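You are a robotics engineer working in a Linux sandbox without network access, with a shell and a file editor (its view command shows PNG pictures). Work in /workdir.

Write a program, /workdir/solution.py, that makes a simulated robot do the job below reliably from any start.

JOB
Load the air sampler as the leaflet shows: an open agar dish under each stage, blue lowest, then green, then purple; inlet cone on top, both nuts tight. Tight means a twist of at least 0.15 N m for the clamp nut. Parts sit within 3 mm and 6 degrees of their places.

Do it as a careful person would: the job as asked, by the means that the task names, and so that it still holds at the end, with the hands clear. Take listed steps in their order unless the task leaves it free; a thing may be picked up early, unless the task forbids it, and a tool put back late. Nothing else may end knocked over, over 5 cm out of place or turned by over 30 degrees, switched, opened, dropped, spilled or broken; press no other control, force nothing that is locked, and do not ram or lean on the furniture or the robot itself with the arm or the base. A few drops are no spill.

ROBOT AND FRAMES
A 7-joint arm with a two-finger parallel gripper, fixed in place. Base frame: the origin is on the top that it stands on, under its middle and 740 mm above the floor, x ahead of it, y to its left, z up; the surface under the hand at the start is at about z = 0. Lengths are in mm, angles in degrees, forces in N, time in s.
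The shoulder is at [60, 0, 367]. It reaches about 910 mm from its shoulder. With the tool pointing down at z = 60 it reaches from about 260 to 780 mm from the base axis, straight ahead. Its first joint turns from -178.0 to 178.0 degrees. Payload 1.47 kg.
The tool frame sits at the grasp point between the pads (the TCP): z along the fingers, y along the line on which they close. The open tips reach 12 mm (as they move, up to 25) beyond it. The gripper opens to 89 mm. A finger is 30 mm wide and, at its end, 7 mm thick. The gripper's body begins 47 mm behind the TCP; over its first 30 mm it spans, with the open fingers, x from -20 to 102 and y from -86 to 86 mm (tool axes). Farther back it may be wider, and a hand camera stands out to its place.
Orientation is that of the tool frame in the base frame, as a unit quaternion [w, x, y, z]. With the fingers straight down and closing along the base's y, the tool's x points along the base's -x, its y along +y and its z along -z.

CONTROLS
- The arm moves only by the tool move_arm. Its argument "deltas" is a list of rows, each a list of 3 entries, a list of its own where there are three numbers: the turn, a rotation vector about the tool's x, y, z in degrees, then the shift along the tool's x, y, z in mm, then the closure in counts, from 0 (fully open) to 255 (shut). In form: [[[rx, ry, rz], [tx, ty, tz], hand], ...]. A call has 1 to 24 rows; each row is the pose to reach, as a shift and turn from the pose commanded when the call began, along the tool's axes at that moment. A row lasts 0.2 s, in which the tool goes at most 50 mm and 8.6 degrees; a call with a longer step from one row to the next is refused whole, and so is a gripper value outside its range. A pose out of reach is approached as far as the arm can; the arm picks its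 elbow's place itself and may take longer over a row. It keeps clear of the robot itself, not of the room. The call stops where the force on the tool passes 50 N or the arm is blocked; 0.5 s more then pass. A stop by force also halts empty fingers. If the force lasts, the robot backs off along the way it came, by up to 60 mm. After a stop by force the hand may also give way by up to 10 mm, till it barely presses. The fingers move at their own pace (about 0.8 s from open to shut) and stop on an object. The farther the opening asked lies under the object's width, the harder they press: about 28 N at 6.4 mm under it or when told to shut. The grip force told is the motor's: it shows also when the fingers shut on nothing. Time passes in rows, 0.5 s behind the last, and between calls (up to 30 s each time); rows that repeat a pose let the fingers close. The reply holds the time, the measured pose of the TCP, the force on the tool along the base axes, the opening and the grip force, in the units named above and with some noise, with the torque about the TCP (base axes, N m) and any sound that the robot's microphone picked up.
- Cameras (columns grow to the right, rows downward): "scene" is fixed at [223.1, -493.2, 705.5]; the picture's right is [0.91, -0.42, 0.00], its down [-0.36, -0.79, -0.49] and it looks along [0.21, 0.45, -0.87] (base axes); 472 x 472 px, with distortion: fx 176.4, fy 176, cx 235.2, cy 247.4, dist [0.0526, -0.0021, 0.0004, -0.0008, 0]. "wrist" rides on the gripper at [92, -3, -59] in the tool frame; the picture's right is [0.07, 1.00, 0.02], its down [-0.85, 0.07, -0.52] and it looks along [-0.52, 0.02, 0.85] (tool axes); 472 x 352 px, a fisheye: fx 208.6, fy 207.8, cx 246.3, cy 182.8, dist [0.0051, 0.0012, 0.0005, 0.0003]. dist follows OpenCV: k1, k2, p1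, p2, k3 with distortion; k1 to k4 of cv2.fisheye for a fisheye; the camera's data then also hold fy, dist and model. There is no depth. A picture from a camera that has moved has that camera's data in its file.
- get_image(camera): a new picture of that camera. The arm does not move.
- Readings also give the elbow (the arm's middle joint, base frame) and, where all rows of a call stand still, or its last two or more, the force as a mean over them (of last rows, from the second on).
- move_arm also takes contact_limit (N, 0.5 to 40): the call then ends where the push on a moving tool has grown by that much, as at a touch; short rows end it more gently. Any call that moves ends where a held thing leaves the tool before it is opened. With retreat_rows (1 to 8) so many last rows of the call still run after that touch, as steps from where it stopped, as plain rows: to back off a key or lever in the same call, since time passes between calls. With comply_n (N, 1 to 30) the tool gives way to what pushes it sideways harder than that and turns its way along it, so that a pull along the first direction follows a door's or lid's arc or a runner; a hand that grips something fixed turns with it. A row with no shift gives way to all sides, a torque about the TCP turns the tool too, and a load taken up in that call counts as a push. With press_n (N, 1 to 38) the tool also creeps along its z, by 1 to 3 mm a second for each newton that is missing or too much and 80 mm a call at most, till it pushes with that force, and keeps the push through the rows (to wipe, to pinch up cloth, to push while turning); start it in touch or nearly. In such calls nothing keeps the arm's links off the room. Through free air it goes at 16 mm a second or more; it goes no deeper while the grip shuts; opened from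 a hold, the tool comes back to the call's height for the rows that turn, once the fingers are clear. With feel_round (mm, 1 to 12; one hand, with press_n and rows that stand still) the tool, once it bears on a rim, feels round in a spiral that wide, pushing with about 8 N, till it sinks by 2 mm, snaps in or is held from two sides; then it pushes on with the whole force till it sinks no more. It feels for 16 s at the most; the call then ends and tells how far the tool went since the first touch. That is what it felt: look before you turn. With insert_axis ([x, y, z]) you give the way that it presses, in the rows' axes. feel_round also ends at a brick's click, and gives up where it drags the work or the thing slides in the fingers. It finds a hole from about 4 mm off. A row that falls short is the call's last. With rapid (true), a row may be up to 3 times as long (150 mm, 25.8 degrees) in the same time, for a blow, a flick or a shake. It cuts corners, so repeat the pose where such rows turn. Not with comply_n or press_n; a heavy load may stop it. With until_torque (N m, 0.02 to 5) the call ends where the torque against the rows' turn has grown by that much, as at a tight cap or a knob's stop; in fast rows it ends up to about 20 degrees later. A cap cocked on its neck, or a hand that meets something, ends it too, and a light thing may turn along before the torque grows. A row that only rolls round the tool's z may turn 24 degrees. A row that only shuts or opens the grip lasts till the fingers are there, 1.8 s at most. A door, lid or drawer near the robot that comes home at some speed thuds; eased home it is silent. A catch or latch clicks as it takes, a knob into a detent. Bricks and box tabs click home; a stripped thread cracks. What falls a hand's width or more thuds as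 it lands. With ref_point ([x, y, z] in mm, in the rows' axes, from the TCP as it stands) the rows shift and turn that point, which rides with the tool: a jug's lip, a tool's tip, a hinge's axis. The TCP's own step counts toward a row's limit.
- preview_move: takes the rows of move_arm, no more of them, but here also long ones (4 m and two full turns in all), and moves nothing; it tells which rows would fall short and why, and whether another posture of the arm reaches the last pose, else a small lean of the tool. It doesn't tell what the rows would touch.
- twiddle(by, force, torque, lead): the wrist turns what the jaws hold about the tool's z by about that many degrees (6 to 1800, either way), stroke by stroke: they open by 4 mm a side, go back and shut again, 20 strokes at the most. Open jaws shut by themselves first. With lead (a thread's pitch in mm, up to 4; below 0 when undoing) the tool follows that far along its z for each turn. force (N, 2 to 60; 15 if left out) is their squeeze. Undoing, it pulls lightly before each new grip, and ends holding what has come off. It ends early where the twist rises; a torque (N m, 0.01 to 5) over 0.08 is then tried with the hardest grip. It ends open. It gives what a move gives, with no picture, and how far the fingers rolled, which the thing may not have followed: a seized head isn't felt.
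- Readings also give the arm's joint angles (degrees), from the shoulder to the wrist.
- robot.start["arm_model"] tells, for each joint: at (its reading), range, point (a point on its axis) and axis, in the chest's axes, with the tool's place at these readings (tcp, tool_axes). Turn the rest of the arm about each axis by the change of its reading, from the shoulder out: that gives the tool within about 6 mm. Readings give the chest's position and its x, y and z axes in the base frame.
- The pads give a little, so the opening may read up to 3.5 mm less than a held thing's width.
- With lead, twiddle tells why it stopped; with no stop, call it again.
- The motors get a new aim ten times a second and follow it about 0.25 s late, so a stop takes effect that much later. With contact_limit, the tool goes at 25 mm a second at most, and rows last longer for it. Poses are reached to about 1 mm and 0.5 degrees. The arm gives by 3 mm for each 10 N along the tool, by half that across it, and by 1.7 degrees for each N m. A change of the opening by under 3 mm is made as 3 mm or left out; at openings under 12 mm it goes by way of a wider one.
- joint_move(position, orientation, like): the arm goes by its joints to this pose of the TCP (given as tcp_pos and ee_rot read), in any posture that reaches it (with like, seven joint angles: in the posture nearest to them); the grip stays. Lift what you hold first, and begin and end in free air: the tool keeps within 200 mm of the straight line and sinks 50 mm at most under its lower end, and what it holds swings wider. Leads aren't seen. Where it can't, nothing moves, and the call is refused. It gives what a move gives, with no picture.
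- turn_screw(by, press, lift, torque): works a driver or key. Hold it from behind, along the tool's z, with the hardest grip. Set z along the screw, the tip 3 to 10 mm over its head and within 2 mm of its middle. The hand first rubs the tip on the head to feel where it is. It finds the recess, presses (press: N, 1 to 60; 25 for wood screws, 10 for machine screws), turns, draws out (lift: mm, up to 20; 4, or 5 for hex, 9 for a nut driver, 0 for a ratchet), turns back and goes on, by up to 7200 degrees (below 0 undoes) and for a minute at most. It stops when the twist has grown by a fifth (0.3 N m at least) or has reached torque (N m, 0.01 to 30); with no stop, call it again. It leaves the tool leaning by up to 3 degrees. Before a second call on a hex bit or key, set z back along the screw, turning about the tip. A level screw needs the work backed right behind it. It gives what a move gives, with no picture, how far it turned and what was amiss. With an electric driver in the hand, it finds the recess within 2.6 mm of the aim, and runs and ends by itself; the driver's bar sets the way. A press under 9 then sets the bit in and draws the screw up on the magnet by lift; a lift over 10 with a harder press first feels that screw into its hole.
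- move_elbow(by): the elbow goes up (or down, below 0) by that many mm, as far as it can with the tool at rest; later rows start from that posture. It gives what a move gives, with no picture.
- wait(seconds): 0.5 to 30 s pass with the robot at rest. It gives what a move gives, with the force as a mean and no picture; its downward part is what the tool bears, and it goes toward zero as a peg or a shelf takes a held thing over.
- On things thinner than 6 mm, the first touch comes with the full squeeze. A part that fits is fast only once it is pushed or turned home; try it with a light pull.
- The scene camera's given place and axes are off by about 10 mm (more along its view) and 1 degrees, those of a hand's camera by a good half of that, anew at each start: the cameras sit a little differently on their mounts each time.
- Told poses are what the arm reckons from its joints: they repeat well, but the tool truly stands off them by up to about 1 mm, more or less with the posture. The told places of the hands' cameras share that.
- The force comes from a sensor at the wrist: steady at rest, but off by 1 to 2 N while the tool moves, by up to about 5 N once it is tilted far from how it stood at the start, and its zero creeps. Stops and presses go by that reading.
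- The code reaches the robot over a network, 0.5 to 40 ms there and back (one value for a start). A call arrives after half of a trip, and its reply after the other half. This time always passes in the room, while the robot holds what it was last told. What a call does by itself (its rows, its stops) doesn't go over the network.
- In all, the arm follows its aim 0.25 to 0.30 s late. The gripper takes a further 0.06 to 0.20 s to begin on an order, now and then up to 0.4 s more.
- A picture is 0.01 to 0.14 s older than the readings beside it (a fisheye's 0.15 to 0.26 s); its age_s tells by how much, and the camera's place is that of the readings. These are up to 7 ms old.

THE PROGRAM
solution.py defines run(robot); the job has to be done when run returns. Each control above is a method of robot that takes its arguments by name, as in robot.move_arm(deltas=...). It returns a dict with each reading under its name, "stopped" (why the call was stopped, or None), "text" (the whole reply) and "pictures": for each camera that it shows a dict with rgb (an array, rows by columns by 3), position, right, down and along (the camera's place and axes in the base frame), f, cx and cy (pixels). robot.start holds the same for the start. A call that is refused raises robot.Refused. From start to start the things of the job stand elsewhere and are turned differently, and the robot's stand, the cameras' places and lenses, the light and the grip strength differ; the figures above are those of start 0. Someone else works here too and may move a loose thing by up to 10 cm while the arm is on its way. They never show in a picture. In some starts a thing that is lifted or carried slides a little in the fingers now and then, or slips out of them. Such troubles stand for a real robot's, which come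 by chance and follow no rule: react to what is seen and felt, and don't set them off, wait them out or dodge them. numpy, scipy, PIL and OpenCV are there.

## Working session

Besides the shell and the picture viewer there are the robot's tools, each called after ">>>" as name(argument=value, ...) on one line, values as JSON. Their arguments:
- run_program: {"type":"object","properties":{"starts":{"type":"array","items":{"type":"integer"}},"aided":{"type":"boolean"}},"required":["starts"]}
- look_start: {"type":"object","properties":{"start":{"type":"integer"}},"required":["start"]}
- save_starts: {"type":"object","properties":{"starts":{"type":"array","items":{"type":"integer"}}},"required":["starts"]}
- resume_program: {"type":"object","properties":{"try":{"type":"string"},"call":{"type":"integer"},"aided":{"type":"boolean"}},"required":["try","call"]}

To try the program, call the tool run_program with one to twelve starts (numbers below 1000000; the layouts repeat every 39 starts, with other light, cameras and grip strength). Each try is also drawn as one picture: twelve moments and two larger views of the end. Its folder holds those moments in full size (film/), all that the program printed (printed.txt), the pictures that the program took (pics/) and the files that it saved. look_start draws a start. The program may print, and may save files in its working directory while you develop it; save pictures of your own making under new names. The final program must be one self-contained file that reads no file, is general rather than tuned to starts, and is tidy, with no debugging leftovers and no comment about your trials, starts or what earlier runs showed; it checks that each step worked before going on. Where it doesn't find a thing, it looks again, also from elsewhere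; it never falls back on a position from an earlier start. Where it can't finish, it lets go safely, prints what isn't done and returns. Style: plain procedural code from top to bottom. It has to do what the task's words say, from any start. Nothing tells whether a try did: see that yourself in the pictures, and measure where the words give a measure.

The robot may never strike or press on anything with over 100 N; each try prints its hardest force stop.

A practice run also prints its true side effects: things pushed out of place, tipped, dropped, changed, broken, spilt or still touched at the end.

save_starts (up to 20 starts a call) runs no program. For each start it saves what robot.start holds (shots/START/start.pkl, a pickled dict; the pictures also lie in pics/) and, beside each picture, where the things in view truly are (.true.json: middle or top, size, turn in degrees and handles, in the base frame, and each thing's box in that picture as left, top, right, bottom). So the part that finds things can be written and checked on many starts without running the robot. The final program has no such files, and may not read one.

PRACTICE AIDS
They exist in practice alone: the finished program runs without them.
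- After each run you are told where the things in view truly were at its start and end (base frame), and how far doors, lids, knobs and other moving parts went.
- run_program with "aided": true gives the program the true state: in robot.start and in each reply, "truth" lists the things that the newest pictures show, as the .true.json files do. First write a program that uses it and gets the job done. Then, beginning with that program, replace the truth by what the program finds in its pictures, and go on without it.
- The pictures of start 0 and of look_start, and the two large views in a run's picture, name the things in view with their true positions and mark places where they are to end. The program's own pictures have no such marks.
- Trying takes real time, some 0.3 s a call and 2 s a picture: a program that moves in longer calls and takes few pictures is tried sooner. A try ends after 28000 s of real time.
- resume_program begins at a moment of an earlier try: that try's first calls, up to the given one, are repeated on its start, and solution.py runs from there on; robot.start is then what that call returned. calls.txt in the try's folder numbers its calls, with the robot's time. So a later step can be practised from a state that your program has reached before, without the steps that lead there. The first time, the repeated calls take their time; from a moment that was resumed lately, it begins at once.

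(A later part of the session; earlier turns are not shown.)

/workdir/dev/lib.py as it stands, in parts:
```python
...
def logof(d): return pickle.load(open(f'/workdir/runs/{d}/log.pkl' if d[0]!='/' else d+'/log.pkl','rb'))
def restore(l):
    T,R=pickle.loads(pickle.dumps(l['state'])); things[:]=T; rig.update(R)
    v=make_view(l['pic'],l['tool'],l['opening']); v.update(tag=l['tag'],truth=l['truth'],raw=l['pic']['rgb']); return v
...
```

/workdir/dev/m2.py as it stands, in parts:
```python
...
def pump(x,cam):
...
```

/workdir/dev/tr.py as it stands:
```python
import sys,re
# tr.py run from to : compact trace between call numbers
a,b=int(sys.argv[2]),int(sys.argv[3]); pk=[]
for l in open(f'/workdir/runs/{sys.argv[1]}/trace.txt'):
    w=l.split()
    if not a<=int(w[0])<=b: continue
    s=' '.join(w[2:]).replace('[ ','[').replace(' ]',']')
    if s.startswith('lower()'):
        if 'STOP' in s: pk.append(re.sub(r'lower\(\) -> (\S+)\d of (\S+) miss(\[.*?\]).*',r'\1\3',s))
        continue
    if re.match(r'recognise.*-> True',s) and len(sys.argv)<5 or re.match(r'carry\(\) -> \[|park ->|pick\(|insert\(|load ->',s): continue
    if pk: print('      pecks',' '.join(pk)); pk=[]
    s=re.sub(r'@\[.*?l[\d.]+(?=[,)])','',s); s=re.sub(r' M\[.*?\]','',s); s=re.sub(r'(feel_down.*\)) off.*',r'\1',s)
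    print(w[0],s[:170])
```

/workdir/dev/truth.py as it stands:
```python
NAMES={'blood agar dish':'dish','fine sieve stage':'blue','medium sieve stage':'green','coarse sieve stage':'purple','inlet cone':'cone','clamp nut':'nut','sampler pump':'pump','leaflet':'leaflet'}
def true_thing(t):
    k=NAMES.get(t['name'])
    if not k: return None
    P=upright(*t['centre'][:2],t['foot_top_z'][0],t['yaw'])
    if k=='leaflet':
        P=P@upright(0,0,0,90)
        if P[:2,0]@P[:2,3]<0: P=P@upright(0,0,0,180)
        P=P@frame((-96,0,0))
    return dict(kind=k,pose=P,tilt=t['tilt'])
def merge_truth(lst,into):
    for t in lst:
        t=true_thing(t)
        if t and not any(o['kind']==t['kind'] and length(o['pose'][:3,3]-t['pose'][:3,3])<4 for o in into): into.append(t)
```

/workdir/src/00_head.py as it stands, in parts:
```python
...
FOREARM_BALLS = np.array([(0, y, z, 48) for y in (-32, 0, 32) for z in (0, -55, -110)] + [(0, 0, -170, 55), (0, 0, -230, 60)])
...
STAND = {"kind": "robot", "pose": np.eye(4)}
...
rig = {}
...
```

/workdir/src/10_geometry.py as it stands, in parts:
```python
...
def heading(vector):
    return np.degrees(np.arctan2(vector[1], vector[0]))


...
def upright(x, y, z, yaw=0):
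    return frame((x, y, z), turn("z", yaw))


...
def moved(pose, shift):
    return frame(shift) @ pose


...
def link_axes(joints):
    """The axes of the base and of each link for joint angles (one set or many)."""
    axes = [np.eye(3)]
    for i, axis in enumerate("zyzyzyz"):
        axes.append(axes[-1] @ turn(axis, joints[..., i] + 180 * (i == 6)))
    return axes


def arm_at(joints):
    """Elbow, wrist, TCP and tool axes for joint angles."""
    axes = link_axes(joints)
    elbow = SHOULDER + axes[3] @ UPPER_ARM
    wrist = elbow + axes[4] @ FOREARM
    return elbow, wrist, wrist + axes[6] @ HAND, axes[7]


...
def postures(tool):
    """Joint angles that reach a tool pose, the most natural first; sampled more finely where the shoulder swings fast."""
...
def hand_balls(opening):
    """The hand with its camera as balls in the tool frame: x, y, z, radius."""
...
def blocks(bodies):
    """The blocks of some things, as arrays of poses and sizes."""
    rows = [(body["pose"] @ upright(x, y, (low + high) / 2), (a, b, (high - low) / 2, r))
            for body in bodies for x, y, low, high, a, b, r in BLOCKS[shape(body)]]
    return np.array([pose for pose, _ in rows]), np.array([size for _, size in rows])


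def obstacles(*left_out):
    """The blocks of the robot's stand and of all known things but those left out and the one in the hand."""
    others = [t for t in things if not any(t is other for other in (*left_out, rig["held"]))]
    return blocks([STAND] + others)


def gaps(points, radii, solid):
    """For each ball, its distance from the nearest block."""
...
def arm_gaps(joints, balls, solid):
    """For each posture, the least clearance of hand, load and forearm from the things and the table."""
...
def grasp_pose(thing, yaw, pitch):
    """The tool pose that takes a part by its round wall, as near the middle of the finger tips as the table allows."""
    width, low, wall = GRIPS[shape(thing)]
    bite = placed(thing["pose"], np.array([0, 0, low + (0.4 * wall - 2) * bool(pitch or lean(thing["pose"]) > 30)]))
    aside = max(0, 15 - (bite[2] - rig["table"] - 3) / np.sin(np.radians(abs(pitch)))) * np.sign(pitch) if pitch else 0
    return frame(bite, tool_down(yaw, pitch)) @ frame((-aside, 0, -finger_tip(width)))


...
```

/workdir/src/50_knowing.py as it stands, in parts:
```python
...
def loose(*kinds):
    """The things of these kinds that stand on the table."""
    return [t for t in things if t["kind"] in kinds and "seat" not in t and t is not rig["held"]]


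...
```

```bash
cd /workdir/dev && grep -h "at about" ../runs/038_*/trace.txt | cut -c1-330; python3 tr.py 038_start87 128 300 | cut -c1-220 | grep -v "grasps\|pick\|grip(" | head -30; python3 - <<'E'
from lib import *
L=logof('038_start90'); v=restore(L[74]); pump=loose('pump')[0]['pose']
seat=upright(50,0,144.5)
for side in (0,180):
    tool=grasp_pose({"kind": 'nut', "pose": pump @ seat}, heading(pump[:3, 0]) + side, 0); hover=moved(tool,(0,0,rig['table']+232-tool[2,3]))
    lo,hi=postures(tool),postures(hover); print(side,tool[:3,3],len(lo),len(hi))
    if len(lo): print(lo[0],hi[0],arm_gaps(lo[:3],hand_balls(38)[:0],obstacles()),arm_gaps(hi[:3],hand_balls(38),obstacles()))
    q=lo[:1]; P=arm_at(q)[1][0]+FOREARM_BALLS[:,:3]@link_axes(q)[5][0].T; print(gaps(P,FOREARM_BALLS[:,3],blocks([STAND])),P[-1])
E
```

```text
 517 1029.1     ! twiddle fingers rolled: 106.0 | strokes: 3 | stopped: it turns too hard, or the strokes slip, at about 0.20 N m [363.8, 214.3, 169.6] op 40.5 g 0.1
 451  916.9     ! twiddle fingers rolled: 81.0 | strokes: 3 | stopped: it turns too hard, or the strokes slip, at about 0.21 N m [398.8, 209.8, 174.0] op 40.6 g 0.1
136 see_in_hand(view29) -> True [-0.3 -0. 28.9] swing[0.1 -0.2] like0.87 ERR[-1.6 -0.8 -0.9] yaw0.0 tilt0
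141 see_in_hand(view30) -> True [-0.2 0.1 29.] swing[-0.1 -0.1] like0.84 ERR[-1.2 -0.9 -1.2] yaw0.0 tilt0
141 pump_in_place(view30) -> True off[0.22, -0.62, -0.1] like0.70 ERR[0.4 -0.7 -0.6] yaw0.2 tilt0
      pecks -0.4[0.9 -0.1]
144 feel_down() -> True (4, -3, 2.0, 5)
146 seated(dish, [0. 0. 82.] y-90.0 l0.0, view31) -> True off[1. 0.1 -0.5 -0.1 0.4 -0.4] like0.73 ERR[-2.2 -0.8 -0.6] yaw0.0 tilt0
152 seated(dish, [0. 0. 82.] y-90.0 l0.0, view32) -> True off[1.3 0.9 -0. 0. 0.2 -0.] like0.84 ERR[-2.2 -0.8 -0.6] yaw0.0 tilt0
152 insert -> True
152 load(green, 0, 149, 86)
168 see_in_hand(view35) -> True [-0.4 0.2 26.2] swing[0.1 0.] like0.72 ERR[-0.3 -0.7 -0.9] yaw-0.3 tilt0
173 see_in_hand(view36) -> True [-0.3 0.4 25.8] swing[0. 0.1] like0.74 ERR[-0.1 -1.1 -0.1] yaw0.1 tilt0
173 pump_in_place(view36) -> True off[-0.4, -0.23, -0.15] like0.85 ERR[-0.1 -1.3 -0.6] yaw0.2 tilt0
177 feel_down() -> True (63, 44, 45.5, 5)
      pecks 9.1[0.3 0.1] 9.0[0.8 -0.3] 9.1[0.8 -0.3] 9.0[1.3 -0.9] 9.8[1.4 -0.6] 8.9[1.2 -0.] 9.0[1. -0.2]
199 feel_down() -> False (10, -3, 4, 7)
200 insert -> False
200 park()
205 see_in_hand(view37) -> True [-0.1 0.3 26.1] swing[-1.6 -0.] like0.74 ERR[-0.7 -0.7 1.2] yaw0.1 tilt1
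      pecks 0.2[0.5 0.3]
223 measure_pump() -> True pump@[355.7 165. -6.7] y80.3 l0.0 ERR[-0.3 -1. -0.7] yaw0.3 tilt0 mount[-2.14, 0.04, -2.53, -0.07, 0.14, -0.25] table-6.8
223 centre_dish([0. 0. 82.] y0.0 l0.0)
227 pump_in_place(view42) -> True off[-0.18, -0.4, 0.14] like0.74 ERR[0.1 -1.2 -0.7] yaw0.4 tilt0
229 reach_round(dish) -> True
238 pump_in_place(view43) -> True off[0.35, -0.59, -0.11] like0.71 ERR[0.4 -0.7 -0.7] yaw0.1 tilt0
240 reach_round(dish) -> True
245 centre_dish -> None
245 find_again(green)
258 see_how_it_lies(green, [3]) -> 0.80 [362.9 360.6 -6.7] y40.1 l0.0 ERR[-0.1 -0.4 -0.7] yaw0.1 tilt0
258 find_again -> None
273 see_in_hand(view50) -> True [0.1 0.2 26.1] swing[0.2 0.3] like0.73 ERR[-0.5 -0.1 0.4] yaw0.0 tilt0
0 [265.49  57.33 174.04] 21 62
[ 47.39 -48.42 -44.31 175.94 -41.97  51.38 118.  ] [ 15.8  -50.7   -0.24 173.04  -0.22  57.66  90.  ] [-7.73 -7.23 -6.48] [30.9  30.91 30.92]
[59.7  39.33 43.31 36.67 13.52 22.62 17.45 -7.73 11.96 48.7  85.33] [  80.81 -119.54  564.38]
180 [265.49  57.33 174.04] 21 62
[ 47.39 -48.42 -44.31 175.94 -41.97  51.38 -62.  ] [ 15.8  -50.7   -0.24 173.04  -0.22  57.66 -90.  ] [-7.73 -7.23 -6.48] [30.9  30.91 30.92]
[59.7  39.33 43.31 36.67 13.52 22.62 17.45 -7.73 11.96 48.7  85.33] [  80.81 -119.54  564.38]
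```

```bash
cd /workdir && ls src dev && wc -l src/*.py && cat src/00_head.py src/10_geometry.py
```

```text
dev:
a.txt
b.txt
base0.py
build.sh
cal1.py
cal2.py
cal_cone.pkl
cal_dish.pkl
cal_nut.pkl
cal_pump.pkl
cal_stage.pkl
collect.py
dish.pkl
e1.py
e2.py
e3.py
e4.py
e5.py
e6.py
e7.py
e8.py
e9.py
ed.py
h0.py
h1.py
h2.py
h3.py
h4.py
h5.py
kin0.py
kin1.py
layouts.py
layouts0.png
layouts1.png
lib.py
m1.py
m2.py
m3.py
m4.py
m5.py
m_scene.jpg
m_wrist.jpg
metro.py
mont.py
n1.py
n2.py
n3.py
p1.py
p2.py
p3.py
p4.py
p5.py
pics.py
q1.py
q2.py
q3.py
q4.py
ref.py
ref2.py
rel.pkl
resume.py
show.sh
summ.py
t.py
t1.py
t2.py
t3.py
t4.py
t5.py
t6.py
t7.py
topple.py
tr.py
trace.py
truth.py
v.png
v1.png
view.py
vis0.py

src:
00_head.py
10_geometry.py
20_motion.py
30_camera.py
40_vision.py
50_knowing.py
60_handling.py
70_job.py
   70 src/00_head.py
  319 src/10_geometry.py
   95 src/20_motion.py
   50 src/30_camera.py
  268 src/40_vision.py
  147 src/50_knowing.py
  313 src/60_handling.py
   81 src/70_job.py
 1343 total
"""Load the air sampler: a dish under each of three stages, the inlet cone on top, both nuts tight.

Lengths are in mm and angles in degrees. A pose is a 4 x 4 matrix in the base frame. A part's own frame
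sits under its middle, with x along its ears (for the pump, along the line of its rods).
"""
import re

import cv2
import numpy as np
from scipy.sparse.csgraph import shortest_path
from scipy.spatial.transform import Rotation

SHOULDER = np.array([60.0, 0.0, 367.0])
MAST = (-100, 175)
UPPER_ARM = np.array([52.5, 0.0, 293.0])
FOREARM = np.array([-77.5, 0.0, 342.5])
HAND = np.array([-76.0, 0.0, 246.8])
JOINT_LOW = np.array([-171, -112, -70, 1, -75, -60, -171])
JOINT_HIGH = np.array([171, 114, 70, 176, 75, 174, 171])

# The forearm as balls, counted from the wrist: x, y, z, radius.
FOREARM_BALLS = np.array([(0, y, z, 48) for y in (-32, 0, 32) for z in (0, -55, -110)] + [(0, 0, -170, 55), (0, 0, -230, 60)])

# The gripper by its opening: the closure in counts, and how far the finger tips stand beyond the TCP.
OPENINGS = [0, 25.8, 36.7, 49, 58.8, 68, 88.7]
COUNTS = [255, 180, 150, 115, 85, 60, 0]
TIPS = [24.1, 24.9, 24.4, 23, 21.2, 19.2, 12]
WIDE_OPEN = OPENINGS[-1]

# Bodies as upright blocks with round corners: x, y, bottom, top, half length, half width, corner radius.
BLOCKS = {
    "dish": [(0, 0, 0, 13, 0, 0, 25)],
    "stage": [(0, 0, 0, 24, 0, 0, 30), (0, 0, 7, 17, 50, 0, 9.8)],
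    "cone": [(0, 0, 0, 10, 0, 0, 30), (0, 0, 0, 17, 0, 0, 21), (0, 0, 0, 10, 50, 0, 9.8), (0, 0, 0, 50, 0, 0, 12.5)],
    "nut": [(0, 0, 5, 16.7, 0, 0, 13.5), (0, 0, 0, 5, 0, 0, 7.8)],
    "pump": [(0, 0, 0, 46, 75, 60, 0), (0, 0, 0, 62, 0, 0, 30), (50, 0, 0, 156, 0, 0, 3), (-50, 0, 0, 156, 0, 0, 3)],
    "leaflet": [(100, 0, 0, 11 * k, 100 - 6.2 * k + 6, 212, 0) for k in range(1, 26)] + [(400, 0, 0, 1500, 200, 2000, 0)],
    "robot": [(0, 42, 67, 100, 140, 174, 0), (0, 0, -20, 67, 0, 0, 116), (60, 0, 100, 430, 0, 0, 66),
              (*MAST, 100, 1200, 0, 0, 45)],
}
STAND = {"kind": "robot", "pose": np.eye(4)}

# How a part is held: its width, the height of the finger tips above its foot, the height of the wall above them.
GRIPS = {"dish": (50, 5.5, 7.5), "stage": (60, 5, 19), "cone": (25, 28, 22), "nut": (27, 8, 9)}
SHAPES = {"blue": "stage", "green": "stage", "purple": "stage"}
EARED = ("stage", "cone")

# The tilts at which a part may lie after a fall, and from how far beyond one of them it settles back.
RESTS = {"dish": ([0], 15), "stage": ([0, 180], 70), "cone": ([0], 15), "nut": ([0, 45, 90, 180], 15)}

# The patch that marks a thing: its height, radii that lie on it, radii that lie beside it. Without a hue it is dark.
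MARKS = {"stage": (18, (28,), (14, 42)), "dish": (6, (8, 18), (31,)), "nut": (12, (8,), (21,)), "cone": (50, (5,), (14,))}
HUES = {"dish": -30, "purple": 57, "blue": 125, "green": 183}

# The middle and half extent of the area that is searched, and what stands there: how many, and the least score of a find.
TABLE = (340, 50), (580, 780)
STOCK = {"pump": (1, 0.25), "leaflet": (1, 0.3), "blue": (1, 0.45), "green": (1, 0.45), "purple": (1, 0.45),
         "cone": (1, 0.55), "dish": (3, 0.8), "nut": (2, 0.55)}

# The parts in the order of loading: the place along the pump's x, the height at which each meets the rods
# or its seat's rim, and the height at which it comes to rest. From there a nut is screwed down onto the cone.
STACK = [("dish", 0, 62, 58), ("blue", 0, 149, 62), ("dish", 0, 86, 82), ("green", 0, 149, 86), ("dish", 0, 110, 106),
         ("purple", 0, 149, 110), ("cone", 0, 156, 134), ("nut", 50, 156, 150), ("nut", -50, 156, 150)]
THREAD = 6
TIGHT = 0.22
OVER_RODS = 176
PUMP_TOP = 46

rig = {}
things = []


# ---------------------------------------------------------------- geometry

def turn(axis, degrees):
    """Rotation matrices about x, y or z, one for each angle given."""
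    a = np.radians(np.asarray(degrees, float))
    i, j, k = {"x": (1, 2, 0), "y": (2, 0, 1), "z": (0, 1, 2)}[axis]
    m = np.zeros(a.shape + (3, 3))
    m[..., i, i] = m[..., j, j] = np.cos(a)
    m[..., j, i], m[..., i, j], m[..., k, k] = np.sin(a), -np.sin(a), 1
    return m


def wrap(degrees):
    return (degrees + 180) % 360 - 180


def length(vectors):
    return np.linalg.norm(vectors, axis=-1)


def heading(vector):
    return np.degrees(np.arctan2(vector[1], vector[0]))


def frame(position=(0, 0, 0), rotation=np.eye(3)):
    pose = np.eye(4)
    pose[:3, :3], pose[:3, 3] = rotation, position
    return pose


def upright(x, y, z, yaw=0):
    return frame((x, y, z), turn("z", yaw))


def on_table(pose):
    return upright(*pose[:2, 3], rig["table"], heading(pose[:3, 0]))


def level_of(pose):
    """The height over the table of what a loose part lies on: the table itself, or the pump's top."""
    return PUMP_TOP * (pose[2, 3] - rig["table"] > PUMP_TOP - 8)


def nudge(change):
    """The pose given by a shift and a rotation vector."""
    return frame(change[:3], cv2.Rodrigues(np.radians(change[3:6]))[0])


def change_of(pose):
    """The shift and the rotation vector that give a pose."""
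    return np.r_[pose[:3, 3], Rotation.from_matrix(pose[:3, :3]).as_rotvec(degrees=True)]


def moved(pose, shift):
    return frame(shift) @ pose


def placed(pose, points):
    return points @ pose[:3, :3].T + pose[:3, 3]


def apart(pose, other):
    return length((pose - other)[:2, 3])


def lean(pose):
    return np.degrees(np.arccos(np.clip(pose[2, 2], -1, 1)))


def tool_down(yaw, pitch=0):
    """Fingers down with the camera looking along yaw; pitch swings the fingers that way."""
    return turn("z", yaw) @ turn("y", 180 - pitch)


def over_table(bearing, radius, height, roll=0, pitch=0):
    """A tool pose in polar terms round the first joint, with the camera on the outer side at roll 0."""
    x, y, _ = SHOULDER + turn("z", bearing)[:, 0] * radius
    return frame((x, y, height), tool_down(bearing + 180 - roll, pitch))


def shape(thing):
    return SHAPES.get(thing["kind"], thing["kind"])


# ---------------------------------------------------------------- the arm's postures and clearances

def link_axes(joints):
    """The axes of the base and of each link for joint angles (one set or many)."""
    axes = [np.eye(3)]
    for i, axis in enumerate("zyzyzyz"):
        axes.append(axes[-1] @ turn(axis, joints[..., i] + 180 * (i == 6)))
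    return axes


def arm_at(joints):
    """Elbow, wrist, TCP and tool axes for joint angles."""
    axes = link_axes(joints)
    elbow = SHOULDER + axes[3] @ UPPER_ARM
    wrist = elbow + axes[4] @ FOREARM
    return elbow, wrist, wrist + axes[6] @ HAND, axes[7]


def joint_solutions(tool, q7):
    """The four sets of joint angles that reach a tool pose for each angle of the last joint; NaN where there are none."""
    hand = tool[:3, :3] @ turn("z", 180 - q7)
    span = np.einsum("nij,ni->nj", hand, tool[:3, 3] - hand @ HAND - SHOULDER)
    a, b = length(UPPER_ARM), length(FOREARM)
    found = []
    with np.errstate(invalid="ignore"):
        q4 = np.degrees(np.arccos((length(span) ** 2 - a * a - b * b) / (2 * a * b)) + np.arccos(UPPER_ARM @ FOREARM / (a * b)))
        flat = turn("y", -q4) @ UPPER_ARM + FOREARM
        side = np.arcsin(-span[:, 1] / flat[:, 0])
        for q5 in (side, np.pi - side):
            q6 = np.degrees(np.arctan2(flat[:, 0] * np.cos(q5), flat[:, 2]) - np.arctan2(span[:, 0], span[:, 2]))
            m = hand @ turn("y", -q6) @ turn("z", -np.degrees(q5)) @ turn("y", -q4)
            for s in (1, -1):
                shoulder = np.arctan2(s * m[:, 1, 2], s * m[:, 0, 2]), s * np.arccos(m[:, 2, 2]), np.arctan2(s * m[:, 2, 1], -s * m[:, 2, 0])
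                found.append(wrap(np.column_stack([*np.degrees(shoulder), q4, np.degrees(q5), q6, q7])))
    return np.array(found)


def postures(tool):
    """Joint angles that reach a tool pose, the most natural first; sampled more finely where the shoulder swings fast."""
    q7 = np.arange(-170.0, 171.0, 2)
    coarse = joint_solutions(tool, q7)
    fast = (np.abs(wrap(np.diff(coarse[..., 2]))) > 15).any(0)
    fine = joint_solutions(tool, np.add.outer(q7[:-1][fast], np.arange(0.1, 2, 0.1)).ravel())
    q = np.hstack([coarse, fine]).reshape(-1, 7)
    q = q[((q > JOINT_LOW) & (q < JOINT_HIGH)).all(1)]
    return q[np.argsort(awkwardness(q))]


def awkwardness(joints):
    """How far a posture is from one with the elbow up and off the mast, the wrist straight and all joints well within range."""
    near_limit = np.maximum(0, 20 - np.minimum(joints - JOINT_LOW, JOINT_HIGH - joints)).sum(-1)
    near_mast = np.maximum(0, 130 - length(arm_at(joints)[0][..., :2] - MAST))
    return np.abs(joints) @ (0, 0, 1, 0, 0.6, 0, 0.1) + near_limit + 2 * near_mast


def finger_tip(opening):
    return np.interp(opening, OPENINGS, TIPS)


def hand_balls(opening):
    """The hand with its camera as balls in the tool frame: x, y, z, radius."""
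    tip, y = finger_tip(opening), opening / 2
    ky, kz = (np.interp(opening, [0, 26, 59, 89], knuckle) for knuckle in ([42, 54, 68, 76], [-50, -53, -62, -74]))
    side = [(x, y + 3.5, tip - z, 4.5) for x in (-11.5, 0, 11.5) for z in (4, 11)]
    side += [(x, y + 6.5, tip - z, 8) for x in (-9, 0, 9) for z in (21, 33)]
    side += [(-5, y + 7, tip - 45, 13), (5, y + 7, tip - 45, 13), (0, (y + 9 + ky) / 2, (tip - 45 + kz) / 2, 13), (0, ky, kz, 12)]
    side += [(0, 34, -66, 24), (0, 11, -66, 24), (0, 24, -100, 33), (0, 12, -140, 41)]
    middle = [(0, 0, z, 42) for z in (-180, -215, -250)]
    middle += [(-45, 0, -97, 22), (-45, 0, -118, 22), (92, 0, -88, 27), (60, 0, -112, 11)]
    return np.vstack([side, np.array(side) * [1, -1, 1, 1], middle])


def blocks(bodies):
    """The blocks of some things, as arrays of poses and sizes."""
    rows = [(body["pose"] @ upright(x, y, (low + high) / 2), (a, b, (high - low) / 2, r))
            for body in bodies for x, y, low, high, a, b, r in BLOCKS[shape(body)]]
    return np.array([pose for pose, _ in rows]), np.array([size for _, size in rows])


def obstacles(*left_out):
    """The blocks of the robot's stand and of all known things but those left out and the one in the hand."""
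    others = [t for t in things if not any(t is other for other in (*left_out, rig["held"]))]
    return blocks([STAND] + others)


def gaps(points, radii, solid):
    """For each ball, its distance from the nearest block."""
    poses, sizes = solid
    local = np.abs(np.einsum("...i,nij->...nj", points, poses[:, :3, :3]) - np.einsum("ni,nij->nj", poses[:, :3, 3], poses[:, :3, :3]))
    beyond = local - sizes[:, :3]
    sideways = length(np.maximum(beyond[..., :2], 0)) + np.minimum(beyond[..., :2].max(-1), 0) - sizes[:, 3]
    outside = np.hypot(np.maximum(sideways, 0), np.maximum(beyond[..., 2], 0))
    return (outside + np.minimum(np.maximum(sideways, beyond[..., 2]), 0)).min(-1) - radii


def sweep_gap(tools, balls, solid):
    """The least clearance of balls that ride with the tool along straight lines between poses of one orientation."""
    ends = np.array([tool[:3, 3] for tool in tools])
    path = np.vstack([ends[:1]] + [np.linspace(a, b, 2 + int(length(b - a) / 12))[1:] for a, b in zip(ends, ends[1:])])
    return gaps(path[:, None] + balls[:, :3] @ tools[0][:3, :3].T, balls[:, 3], solid).min()


def part_balls(thing, in_hand):
    """A held part as points on its rims, in the tool frame."""
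    c, s = turn("z", np.arange(0, 360, 30))[:, :2, 0].T
    rims = [np.column_stack([r * c + a * np.sign(c), r * s, 0 * c + z])
            for _, _, low, high, a, _, r in BLOCKS[shape(thing)] for z in (low, high)]
    points = placed(in_hand, np.vstack(rims))
    return np.column_stack([points, np.zeros(len(points))])


def arm_gaps(joints, balls, solid):
    """For each posture, the least clearance of hand, load and forearm from the things and the table."""
    _, wrist, tcp, axes = arm_at(joints)
    forearm = wrist[:, None] + FOREARM_BALLS[:, :3] @ link_axes(joints)[5].transpose(0, 2, 1)
    points = np.concatenate([tcp[:, None] + balls[:, :3] @ axes.transpose(0, 2, 1), forearm], axis=1)
    radii = np.r_[balls[:, 3], FOREARM_BALLS[:, 3]]
    return np.minimum(gaps(points, radii, solid), points[..., 2] - radii - rig["table"]).min(1)


def waypoints(start, goal):
    """Postures worth passing through between two others: lifted, drawn in, or part of the way round."""
    ends = []
    for joints in (start, goal):
        _, _, tcp, axes = arm_at(joints)
        bearing = heading(tcp - SHOULDER)
        ends.append([bearing, length((tcp - SHOULDER)[:2]), tcp[2], np.clip(wrap(bearing - heading(axes[:, 0])), -160, 160)])
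    tools = [moved(frame(*arm_at(joints)[2:]), (0, 0, up)) for joints in (start, goal) for up in (60, 140)]
    for bearing, radius, _, roll in np.linspace(*ends, 5):
        tools += [over_table(bearing, r, z, roll) for r in (np.clip(radius, 290, 600), 290) for z in (140, 260, 360)]
    return [found[0] for found in map(postures, tools) if len(found)]


def plan_route(start, goal, balls, barred):
    """The shortest clear chain of postures from start to goal that uses no barred hop, or None."""
    solid = obstacles()
    nodes = np.array([start, goal] + waypoints(start, goal))
    room = arm_gaps(nodes, balls, solid)
    keep = (room > 35) | (np.arange(len(nodes)) < 2)
    nodes, room = nodes[keep], room[keep]
    tcp = arm_at(nodes)[2]
    swing = np.abs(nodes[:, None] - nodes).max(-1)
    cost = 80 + length(tcp[:, None] - tcp) + swing
    for a, b in barred:
        cost[np.ix_(np.abs(nodes - a).max(1) < 8, np.abs(nodes - b).max(1) < 8)] = np.inf
    while True:
        total, before = shortest_path(cost, indices=0, return_predecessors=True)
        if np.isinf(total[1]):
            return None
        route = [1]
        while route[0]:
            route.insert(0, before[route[0]])
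        for i, j in zip(route, route[1:]):
            way = np.linspace(nodes[i], nodes[j], 3 + int(swing[i, j] / 2.5))
            gone, left = length(arm_at(way)[2] - tcp[[i, j], None])
            needed = np.minimum(room[i] + 0.1 * gone, room[j] + 0.1 * left) - 3
            if (arm_gaps(way, balls, solid) < np.clip(needed, np.minimum(room[i] + gone - 3, 0), 28)).any():
                cost[i, j] = np.inf
                break
        else:
            return nodes[route]


def lowest(pose, balls):
    """The height of the lowest point of some balls, with a margin for the corners that they stand for."""
    return (placed(pose, balls[:, :3])[:, 2] - 1.2 * balls[:, 3]).min()


def grasp_pose(thing, yaw, pitch):
    """The tool pose that takes a part by its round wall, as near the middle of the finger tips as the table allows."""
    width, low, wall = GRIPS[shape(thing)]
    bite = placed(thing["pose"], np.array([0, 0, low + (0.4 * wall - 2) * bool(pitch or lean(thing["pose"]) > 30)]))
    aside = max(0, 15 - (bite[2] - rig["table"] - 3) / np.sin(np.radians(abs(pitch)))) * np.sign(pitch) if pitch else 0
    return frame(bite, tool_down(yaw, pitch)) @ frame((-aside, 0, -finger_tip(width)))


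def stance(thing, in_hand):
    """The most upright pose over the origin in which the hand can leave a part so that it settles."""
    rests, margin = RESTS[shape(thing)]
    hand, part, poses = hand_balls(GRIPS[shape(thing)][0]), part_balls(thing, in_hand), []
    for pitch in range(-62, 63):
        tool = frame(rotation=tool_down(0, pitch))
        pose = moved(tool @ in_hand, -np.r_[(tool @ in_hand)[:2, 3], lowest(tool, part)])
        if lowest(tool, hand) > lowest(tool, part) - 1:
            poses.append((all(not -3 < lean(pose) - rest < margin for rest in rests), lean(pose), pitch, pose))
    return min(poses)[-1]


def best_descent(hover, tool, balls, solid):
    """The posture at a hover pose from which the arm goes down most easily, and how hard that is; None if it cannot."""
    low, high = postures(tool), postures(hover)[:24]
    if not len(low) or not len(high):
        return None
    low = low[np.abs(high[:, None] - low).max(-1).argmin(1)]
    room = np.minimum(arm_gaps(high, balls, solid), arm_gaps(low, balls[:0], solid) / 2)
    strain = np.abs(high - low).max(1) + awkwardness(low) + awkwardness(high) + 20 * np.maximum(0, 8 - room)
    best = np.where(room > 0, strain, np.inf).argmin()
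    return {"joints": high[best], "cost": strain[best] / 2, "hover": hover, "tool": tool} if room[best] > 0 else None


def approach(thing, tool, around):
    """How to take a part at a tool pose: the poses, the opening to come with and a way out; None if there is no room."""
    width = GRIPS[shape(thing)][0]
    hover = tool @ frame((0, 0, -75))
    openings = [opening for opening in (width + 16, width + 9) if sweep_gap([tool], hand_balls(opening), blocks([thing])) > 1.5]
    if not openings or lowest(tool, hand_balls(width)) < rig["table"] + 1:
        return None
    room, opening = max((min(sweep_gap([hover, tool], hand_balls(o), around), 16), o) for o in openings)
    way = best_descent(hover, tool, hand_balls(opening), around) if room >= 1.5 else None
    load = np.vstack([hand_balls(width), part_balls(thing, np.linalg.inv(tool) @ thing["pose"])])
    back = -90 * tool[:3, 2] * (1, 1, 0) / max(length(tool[:2, 2]), 0.1)
    for out in [moved(tool, (0, 0, 75))], [hover], [moved(tool, s) for s in ((0, 0, 12), back + (0, 0, 12), back + (0, 0, 75))]:
        if way and sweep_gap([tool] + out, load, around) > min(room, 4, sweep_gap([tool], load, around)) - 2.5 and len(postures(out[-1])):
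            return {**way, "cost": way["cost"] + 300 / (room + 1), "opening": opening, "exit": out}
    return None


def grasps(thing):
    """The ways to take a part, the best first: those that lead straight to its seat, else those that stand it up best."""
    around, toppled, found = obstacles(thing), lean(thing["pose"]) > 5, []
    for pitch in (0, 20, -20, 35, -35, -50, -60):
        for twist in range(-180, 180, 10):
            askew = abs(wrap(2 * twist)) / 2 * (shape(thing) == "stage")
            if askew > 50 or pitch and any(way["cost"] < 150 for way in found):
                continue
            tool = grasp_pose(thing, heading(thing["pose"][:3, 0]) + twist, pitch)
            way = abs(tool[:3, 1] @ thing["pose"][:3, 2]) < 0.1 and approach(thing, tool, around)
            if way:
                way["direct"] = not (pitch or toppled or askew > 20)
                way["cost"] += 2 * askew + (150 + abs(pitch)) * bool(pitch) + 150 * (askew > 20)
                way["cost"] += toppled and 12 * lean(stance(thing, np.linalg.inv(tool) @ thing["pose"]))
                found.append(way)
    return sorted(found, key=lambda way: way["cost"])
```

```bash
cd /workdir && cat src/60_handling.py
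```

```text
# ---------------------------------------------------------------- taking and setting down

def pick(thing):
    """Take a part from the table and lift it; give the way it was taken, or None if it is not in the hand."""
    planned = thing["pose"]
    for way in grasps(thing)[:8]:
        set_jaws(way["opening"])
        if not travel(way["joints"]):
            continue
        view = look()
        check_neighbours(thing, view)
        if not recognise(thing, view):
            break
        change = thing["pose"] @ np.linalg.inv(planned)
        hover, tool, *out = (change @ pose for pose in (way["hover"], way["tool"], *way["exit"]))
        if apart(tool, way["tool"]) > 12 or abs(heading(change[:3, 0])) > 12:
            return None
        if sweep_gap([hover, tool], hand_balls(way["opening"]), obstacles(thing)) < 1:
            return None
        if in_reach([tool] + out):
            return way if grip(thing, view, hover, tool, out) else None
    thing["astray"] = True
    return None


def grip(thing, first_view, hover, tool, out):
    """Go down round a part, with a last look on the way, close on it and bring it out; tell whether it is held."""
    width, seen = GRIPS[shape(thing)][0], thing["pose"]
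    glide(tool @ frame((0, 0, -60)))
    glide(tool @ frame((0, 0, -GRIPS[shape(thing)][2] - 12)), 5, contact_limit=5)
    view = look()
    if recognise(thing, view) and apart(thing["pose"], seen) < 4:
        fit([thing], [first_view, view], (3, 3, 0.6, 0.01, 0.01, 3), (3, 2, 2, 1.5, 1.5), np.linalg.inv(seen) @ on_table(seen))
        change = thing["pose"] @ np.linalg.inv(seen)
        glide(change @ tool @ frame((0, 0, -6)), 4, contact_limit=5)
        glide(change @ tool, 2, contact_limit=4)
        if length(way_to(change @ tool)[1]) < 2.5:
            opening = rig["opening"]
            if abs(set_jaws(width - (6 if thing["kind"] == "dish" else 8)) - width + 1) < 3 and rig["reading"]["grasp_force"] > 8:
                hold(thing)
                if all(glide(change @ pose, 15) for pose in out) and rig["held"]:
                    return True
            let_go(opening)
    glide(hover)
    return False


def hold(thing):
    """Note that a part is in the hand, drawn to the middle by the fingers."""
    in_hand = np.linalg.inv(tool_now()) @ thing["pose"]
    rig.update({"held": thing, "in hand": moved(in_hand, (0, -in_hand[1, 3], 0))})


def let_go(opening):
    """Open the jaws, at first only so far that a part between them cannot jump aside."""
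    rig["held"] = None
    if rig["reading"]["grasp_force"] > 5:
        set_jaws(rig["reading"]["opening"] + 3)
    set_jaws(opening)


def see_in_hand(view):
    """Find how the held part sits between the fingers, also after it has slid or swung; tell whether it shows."""
    thing = rig["held"]
    if not thing:
        return False
    eared = shape(thing) in EARED
    pads = view["tool"] @ frame((0, 0, finger_tip(view["opening"]) - GRIPS[shape(thing)][2] / 2))
    pivot = np.linalg.inv(thing["pose"]) @ pads
    best, change, shows = -1, np.zeros(6), False
    for k, jolt in enumerate([change, *np.random.default_rng(0).normal(0, (2.5, 0, 2.5, 0, 4, 3 * eared), (30, 6))]):
        thing["pose"] = pads @ nudge((change + jolt) * (1, 0, 1, 0, 1, 1) if k % 2 else jolt * (1.5, 0, 1.5, 0, 0, 1)) @ np.linalg.inv(pivot)
        fit([thing], [view], (3, 0.1, 3, 0.1, 0.1, 0.1 + 5 * eared), (8, 6, 4), pivot)
        fit([thing], [view], (5, 0.15, 5, 0.3, 8, 0.1 + 5 * eared), (3, 2, 2, 1.5), pivot)
        found = change_of(np.linalg.inv(pads) @ thing["pose"] @ pivot)
        score = likeness(thing, view) - 0.015 * length(found)
        if score > best + 0.01:
            best, change, shows = score, found, likeness(thing, view) > 0.4
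    if not eared:
        # A round part's distance from the camera is hard to see; it seldom slides sideways, and not upward.
        sight = placed(np.linalg.inv(pads), camera(view)[:3, 3])
        sideways, upward = change[[0, 2]] / sight[[0, 2]]
        change[:3] -= sight * (sideways if abs(change[0]) < 1.6 else max(0, min(sideways, upward)))
    thing["pose"] = pads @ nudge(change * shows) @ np.linalg.inv(pivot)
    rig["in hand"] = np.linalg.inv(view["tool"]) @ thing["pose"]
    return shows


def carry(targets, lift):
    """Bring the held part to a height over the handiest of some poses; give that pose, or None."""
    balls, solid, ways = hand_balls(GRIPS[shape(rig["held"])][0] + 10), obstacles(), []
    for target in targets:
        tool = target @ np.linalg.inv(rig["in hand"])
        room = sweep_gap([moved(tool, (0, 0, lift)), moved(tool, (0, 0, 6))], balls, solid)
        way = best_descent(moved(tool, (0, 0, lift)), tool, balls, solid) if room > 1 else None
        if way:
            ways.append((way["cost"] + 600 / (min(room, 16) + 1), way, target))
    for _, way, target in sorted(ways, key=lambda found: found[0])[:5]:
        if rig["held"] and travel(way["joints"]) and rig["held"] and in_reach([way["tool"]]):
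            return target
    return None


def lower(target, height, step, force, gain=1.0):
    """Bring the held part to a height over a pose, or into touch before that; give the height that it reached.

    The gain is the share of its sideways miss that is made good on the way.
    """
    tool = moved(target, (0, 0, height)) @ np.linalg.inv(rig["in hand"])
    straight = moved(tool_now(), (0, 0, (tool - tool_now())[2, 3]))
    glide(straight @ nudge(gain * change_of(np.linalg.inv(straight) @ tool)), step, contact_limit=force)
    return (tool_now() @ rig["in hand"] - target)[2, 3]


def free_places():
    """Places on the table amid the things but clear of them, where a part can be taken from straight above."""
    points = np.array([over_table(b, r, rig["table"])[:3, 3] for b in range(-100, 101, 3) for r in range(290, 560, 20)])
    inside = np.array([cv2.pointPolygonTest(rig["work area"], point[:2].tolist(), True) for point in points])
    merit = np.minimum(gaps(points + (0, 0, 8), 0, obstacles()), 115) + np.minimum(inside - 30, 0) - length(points - tool_now()[:3, 3]) / 25
    places = []
    for _ in range(6):
        places.append(points[merit.argmax()])
        merit[length(points - places[-1]) < 60] = -np.inf
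    return places


def park():
    """Stand the held part on a free place of the table, or failing that on whatever is under it, and draw the hand back."""
    thing = rig["held"]
    for place in free_places():
        standing = stance(thing, rig["in hand"])
        target = carry([upright(*place, yaw) @ standing for yaw in range(0, 360, 20)], 70)
        if target is not None:
            view = look()
            see_in_hand(view)
            check_neighbours(thing, view)
            if rig["held"] and lower(target, 8, 5, 4) < 10 and rig["held"] and lower(target, -5, 1.5, 3) < 6:
                break
            lower(target, 70, 25, 20)
        if not rig["held"]:
            return
    else:
        glide(moved(tool_now(), (0, 0, rig["table"] - 5 - thing["pose"][2, 3])), 3, contact_limit=3)
    let_go(GRIPS[shape(thing)][0] + 16)
    glide(tool_now() @ frame((0, 0, -75)))
    thing.update(astray=lean(thing["pose"]) > 4 or thing["pose"][2, 3] > rig["table"] + 4, pose=on_table(thing["pose"]))


def side_force():
    """What pushes the tool sideways, beyond what the sensor read in free air."""
    return np.subtract(rig["reading"]["wrist_force"], rig["idle force"]) * (1, 1, 0)


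def line_up(target, height):
    """Bring the held part to a height over a pose, as nearly onto its line as it will go without bearing on a rod."""
    if (tool_now() @ rig["in hand"] - target)[2, 3] > height + 9:
        lower(target, height + 5, 5, 5)
    for above in (0.6, 0.3, 0):
        lower(target, height + above, 1.5, 8, 0.8)
        if apart(tool_now() @ rig["in hand"], target) < 0.5 or length(side_force()) > 1.2:
            break
    for _ in range(3):
        push = length(side_force())
        if push > 1.2:
            glide(moved(tool_now(), side_force() / push * min(0.9 + 0.4 * push, 2.5)), 1.5)


def feel_down(target, top, bottom, enough, touches):
    """Lower the held part through a narrow stretch by light touches, each time where it is likeliest to pass.

    The heights count from the target; tell whether the part got lower than enough.
    """
    twist = 3 * (shape(rig["held"]) in EARED)
    aims = np.mgrid[-4:4.1:0.25, -4:4.1:0.25, 0:1, -twist:twist + 0.1:0.5].reshape(4, -1).T
    doubt = np.column_stack([aims[:, :3] @ target[:3, :3].T @ tool_now()[:3, :2] * (0.6, 1), aims[:, 3]])
    chance, height = 1 / (1 + length(doubt) ** 2) ** 1.5, top
    for touch in range(touches):
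        aim = aims[chance.argmax()]
        line_up(target @ upright(*aim), height + 2)
        height = lower(target, bottom, 0.6, min(2 + 0.25 * touch, 3), 0)
        if height < enough or not rig["held"]:
            return bool(rig["held"])
        blocked = change_of(np.linalg.inv(target) @ rig["held"]["pose"])[[0, 1, 2, 5]] * (1, 1, 0, bool(twist))
        entered = height < top - 2.5
        chance *= 1 - 0.8 * np.exp(-(length(aims - blocked) / (0.7 if entered else 1.2)) ** 4)
        chance *= 1 - 0.5 * np.exp(-length(aims - aim) ** 4)
        if entered:
            chance *= 0.1 + np.exp(-(length(aims - blocked) / 2) ** 4)
    return False


def feel_home(target, top, touches):
    """Lower the held part from over a pose into it; a stage has to pass both the rods' shoulders and the dish's rim."""
    thing = rig["held"]
    if shape(thing) != "stage":
        return feel_down(target, top, -3, min(top / 2, 3), touches)
    if not feel_down(target, top, top - 19, top - 17.5, touches):
        return False
    on_rods = upright(*thing["pose"][:2, 3], target[2, 3], heading(thing["pose"][:3, 0]))
    return feel_down(on_rods, 10, -3, 4, 7)


def insert(along, entry, rest):
    """Set the held part into its seat on the sampler and leave it; tell whether it sits there."""
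    thing, pump = rig["held"], loose("pump")[0]
    yaws = range(0, 360, 180 if shape(thing) in EARED else 5)
    target = carry([pump["pose"] @ upright(along, 0, rest, yaw) for yaw in yaws], OVER_RODS - rest)
    if target is None:
        return False
    seat = np.linalg.inv(pump["pose"]) @ target
    for touches in (5, 8, 12):
        view = look()
        rig["idle force"] = rig["reading"]["wrist_force"]
        if not see_in_hand(view) or not pump_in_place(view):
            break
        if feel_home(target, entry - rest, touches) and seated(thing, seat, look()):
            return release(thing, seat)
        if not rig["held"]:
            break
        reached = (thing["pose"] - pump["pose"])[2, 3]
        glide(moved(tool_now(), (0, 0, OVER_RODS - reached)), 4)
        if reached < entry - 20:
            break
    return not rig["held"] and release(thing, seat)


def pump_in_place(view):
    """Whether the pump still stands where it was measured."""
    pump = loose("pump")[0]
    known = pump["pose"]
    fit([pump], [view])
    there = likeness(pump, view) > 0.3 and apart(pump["pose"], known) < 4
    pump["pose"] = known
    return there


def seated(thing, seat, view):
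    """Whether a picture shows a part level in its seat; if so, it counts as a part of the sampler from then on."""
    known, target, held = thing["pose"], loose("pump")[0]["pose"] @ seat, thing is rig["held"]
    thing["pose"] = known if held else target
    fit([thing], [view], (2, 2, 0.5, 2, 2, 3), (7, 5, 4, 3, 2, 2, 1.5, 1.5))
    there = likeness(thing, view) > 0.38 and length((thing["pose"] - target)[:3, 3]) < 3 + 2 * held and lean(thing["pose"]) < 5
    thing.update(pose=target if there else known, seat=seat)
    if not there:
        del thing["seat"]
    return there


def release(thing, seat):
    """Take the hand off a part, a nut being run down to just above the cone first; tell whether it shows in its seat."""
    if thing["kind"] == "nut" and rig["held"]:
        roll = np.clip(160 - joints_now()[6], 0, 120)
        glide(tool_now() @ upright(0, 0, roll / 360, roll))
        let_go(GRIPS["nut"][0] + 9)
        seat = moved(seat, (0, 0, -roll / 360 - screw(THREAD - 0.5 - roll / 360)[0]))
    let_go(GRIPS[shape(thing)][0] + 12)
    withdraw()
    if seated(thing, seat, look()):
        return True
    if thing["kind"] == "dish":
        centre_dish(seat)
    return any(seated(thing, seat, view) for view in pump_views((90, 270)))


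def screw(turns):
    """Turn the nut between the fingers until it is tight or has made so many turns; give the turns made and the twist reached."""
    made = 0
    while made < turns - 0.05:
        reply = call("twiddle", by=min(1800, 360 * (turns - made)), lead=1, torque=TIGHT)
        rig["opening"] = reply["opening"]
        made += reply["fingers rolled"] / 360
        if reply["stopped"] or reply["fingers rolled"] < 6:
            told = re.search(r"at about ([0-9.]+) N m", str(reply["stopped"]))
            return made, float(told[1]) if told else TIGHT * ("rose to the torque" in str(reply["stopped"]))
    return made, 0


def reach_round(kind, seat, yaw):
    """Put the open fingers round a part in its seat, at this angle to the rods; tell whether they got there."""
    pump = loose("pump")[0]["pose"]
    balls = hand_balls(set_jaws(GRIPS[kind][0] + 11))
    tools = [grasp_pose({"kind": kind, "pose": pump @ seat}, heading(pump[:3, 0]) + side, 0) for side in (yaw, yaw + 180)]
    ways = [best_descent(moved(tool, (0, 0, rig["table"] + 232 - tool[2, 3])), tool, balls, obstacles()) for tool in tools]
    for way in sorted(filter(None, ways), key=lambda way: way["cost"]):
        if travel(way["joints"]) and pump_in_place(look()):
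            return glide(way["tool"], 4, contact_limit=5)
    return False


def centre_dish(seat):
    """Push a dish to the middle of its seat by shutting the jaws on it from two sides."""
    for yaw in (40, -40):
        if reach_round("dish", seat, yaw):
            set_jaws(GRIPS["dish"][0] - 4)
            let_go(GRIPS["dish"][0] + 11)
        withdraw()


def tighten(nut):
    """Screw a nut on its rod tight; give the turns made and the twist reached."""
    result = screw(THREAD + 3) if reach_round("nut", nut["seat"], 0) else (0, 0)
    nut["seat"][2, 3] = max(nut["seat"][2, 3] - result[0], STACK[-1][3] - THREAD)
    withdraw()
    return result


def withdraw():
    """Lift the open hand straight off the sampler."""
    follow_pump()
    glide(moved(tool_now(), (0, 0, 12)), 5, contact_limit=8)
    glide(moved(tool_now(), (0, 0, rig["table"] + 235 - tool_now()[2, 3])))
```

```bash
cd /workdir && cat src/70_job.py src/20_motion.py
```

```text
# ---------------------------------------------------------------- the job

def next_part(kind):
    """The handiest loose part of a kind, or None; parts that are missing or have gone astray are looked for first."""
    if not loose(kind):
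        take_stock(tour())
    for thing in loose(kind):
        if thing["astray"]:
            find_again(thing)
    return min(loose(kind), key=lambda t: 200 * t["tries"] + apart(t["pose"], loose("pump")[0]["pose"]), default=None)


def load(kind, along, entry, rest):
    """Fetch a part of this kind and fit it to the sampler; tell whether that worked."""
    for _ in range(15):
        thing = next_part(kind)
        if not thing:
            continue
        way = pick(thing)
        if way:
            see_in_hand(look())
            if rig["held"] and way["direct"] and insert(along, entry, rest):
                return True
            blocked = bool(rig["held"])
            if blocked:
                park()
            if not way["direct"]:
                continue
            if measure_pump() and blocked and kind in SHAPES:
                centre_dish(upright(0, 0, rest - 4))
        thing["astray"] |= bool(way or thing["tries"])
        thing["tries"] += 1
    return False


def tighten_both():
    """Tighten the nuts in turn until one of them no longer gives; tell whether both are tight."""
    nuts = sorted((t for t in things if t["kind"] == "nut" and "seat" in t), key=lambda nut: apart(nut["pose"], tool_now()) - 50 * nut["seat"][2, 3])
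    other_twist = 0
    for nut in nuts * 3:
        turns, twist = tighten(nut)
        if min(twist, other_twist) >= 0.17 and turns < 0.25:
            return True
        other_twist = twist
    return False


def assemble():
    """Load and clamp the sampler, striking each step off the list once it is checked."""
    if not survey():
        return
    rig["to do"].pop(0)
    for step in STACK:
        if not load(*step):
            return
        rig["to do"].pop(0)
    if not tighten_both():
        return
    rig["to do"].pop(0)
    views = [look()] + pump_views((90, 270))
    tops = [(t, t["seat"]) for t in things if t["kind"] in ("cone", "nut")]
    if all(any(seated(thing, seat, view) for view in views) for thing, seat in tops):
        rig["to do"].pop(0)


def run(robot):
    things.clear()
    rig.update(robot=robot, reading=robot.start, opening=WIDE_OPEN, held=None, table=-5.0, mount=np.eye(4), tours=0)
    rig["to do"] = ["find the pump"] + [f"fit a {kind}" + " stage" * (kind in SHAPES) for kind, *_ in STACK]
    rig["to do"] += ["tighten both nuts", "see the cone and the nuts in place"]
    try:
        assemble()
    except robot.Refused as refusal:
        print("The robot refused a move:", refusal)
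    if rig["held"]:
        park()
    glide(moved(tool_now(), (0, 0, 40)), contact_limit=10)
    if rig["to do"]:
        print("Not done:", "; ".join(rig["to do"]))


# ---------------------------------------------------------------- moving

def call(control, **arguments):
    """Use one of the robot's controls and keep its readings; a held part goes along, unless the grip has lost it."""
    rig["reading"] = getattr(rig["robot"], control)(**arguments)
    thing = rig["held"]
    if thing:
        thing["pose"] = tool_now() @ rig["in hand"]
        if rig["reading"]["grasp_force"] < 5:
            rig["held"] = None
            thing.update(pose=on_table(thing["pose"]), astray=True)
    return rig["reading"]


def tool_now():
    w, x, y, z = rig["reading"]["ee_rot"]
    return frame(rig["reading"]["tcp_pos"], Rotation.from_quat([x, y, z, w]).as_matrix())


def joints_now():
    return np.array(rig["reading"]["joint angles"], float)


def row(spin=(0, 0, 0), shift=(0, 0, 0)):
    return [[float(v) for v in spin], [float(v) for v in shift], int(round(np.interp(rig["opening"], OPENINGS, COUNTS)))]


def way_to(tool):
    """The turn and the shift, in the tool's axes, that lead to a pose."""
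    change = change_of(np.linalg.inv(tool_now()) @ tool)
    return change[3:], change[:3]


def glide(tool, step=25, **guards):
    """Go straight to a pose in rows of the given length; tell whether nothing stopped the arm."""
    while True:
        spin, shift = way_to(tool)
        count = int(max(length(shift) / step, length(spin) / 6)) + 1
        rows = [row(spin * k / count, shift * k / count) for k in range(1, count + 1)]
        if call("move_arm", deltas=rows[:24], **guards)["stopped"]:
            return False
        if count <= 24:
            return True


def set_jaws(opening):
    """Drive the jaws to an opening with the arm at rest, and give the opening reached."""
    rig["opening"] = opening
    return call("move_arm", deltas=[row()] * 3)["opening"]


def in_reach(tools):
    """Whether the arm can pass straight through these poses from where it is."""
    return "fall short" not in rig["robot"].preview_move(deltas=[row(*way_to(tool)) for tool in tools])["text"]


def hop(joints):
    """Go to a posture along the joints' straight line, by the joints or else by the tool's path; tell whether it went."""
    parts = 1 + int(np.abs(joints - joints_now())[:6].max() / 70)
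    line = np.linspace(joints_now(), joints, parts + 1)
    for before, like in zip(line, line[1:]):
        tools = [frame(*arm_at(between)[2:]) for between in np.linspace(before, like, 2 + int(np.abs(like - before).max() / 20))[1:]]
        try:
            went = not call("joint_move", position=tools[-1][:3, 3].tolist(), like=like.tolist(),
                            orientation=np.roll(Rotation.from_matrix(tools[-1][:3, :3]).as_quat(), 1).tolist())["stopped"]
        except rig["robot"].Refused:
            went = in_reach(tools) and all(glide(tool, contact_limit=15) for tool in tools)
        if not went:
            return False
    return True


def travel(goal):
    """Go to a posture by a route that clears everything known, from higher up if need be; tell whether the arm got there."""
    barred = []
    for _ in range(5):
        balls = hand_balls(rig["reading"]["opening"])
        if rig["held"]:
            balls = np.vstack([balls, part_balls(rig["held"], rig["in hand"])])
        route = plan_route(joints_now(), goal, balls, barred)
        if route is None:
            here, above = tool_now(), moved(tool_now(), (0, 0, 70))
            clear = sweep_gap([here, above], balls, obstacles()) > min(sweep_gap([here], balls, obstacles()), 12) - 2
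            if clear and above[2, 3] < 350 and glide(above, contact_limit=10):
                continue
            return False
        for a, b in zip(route, route[1:]):
            if not hop(b):
                barred.append((a, b))
                break
        else:
            return True
    return False
```

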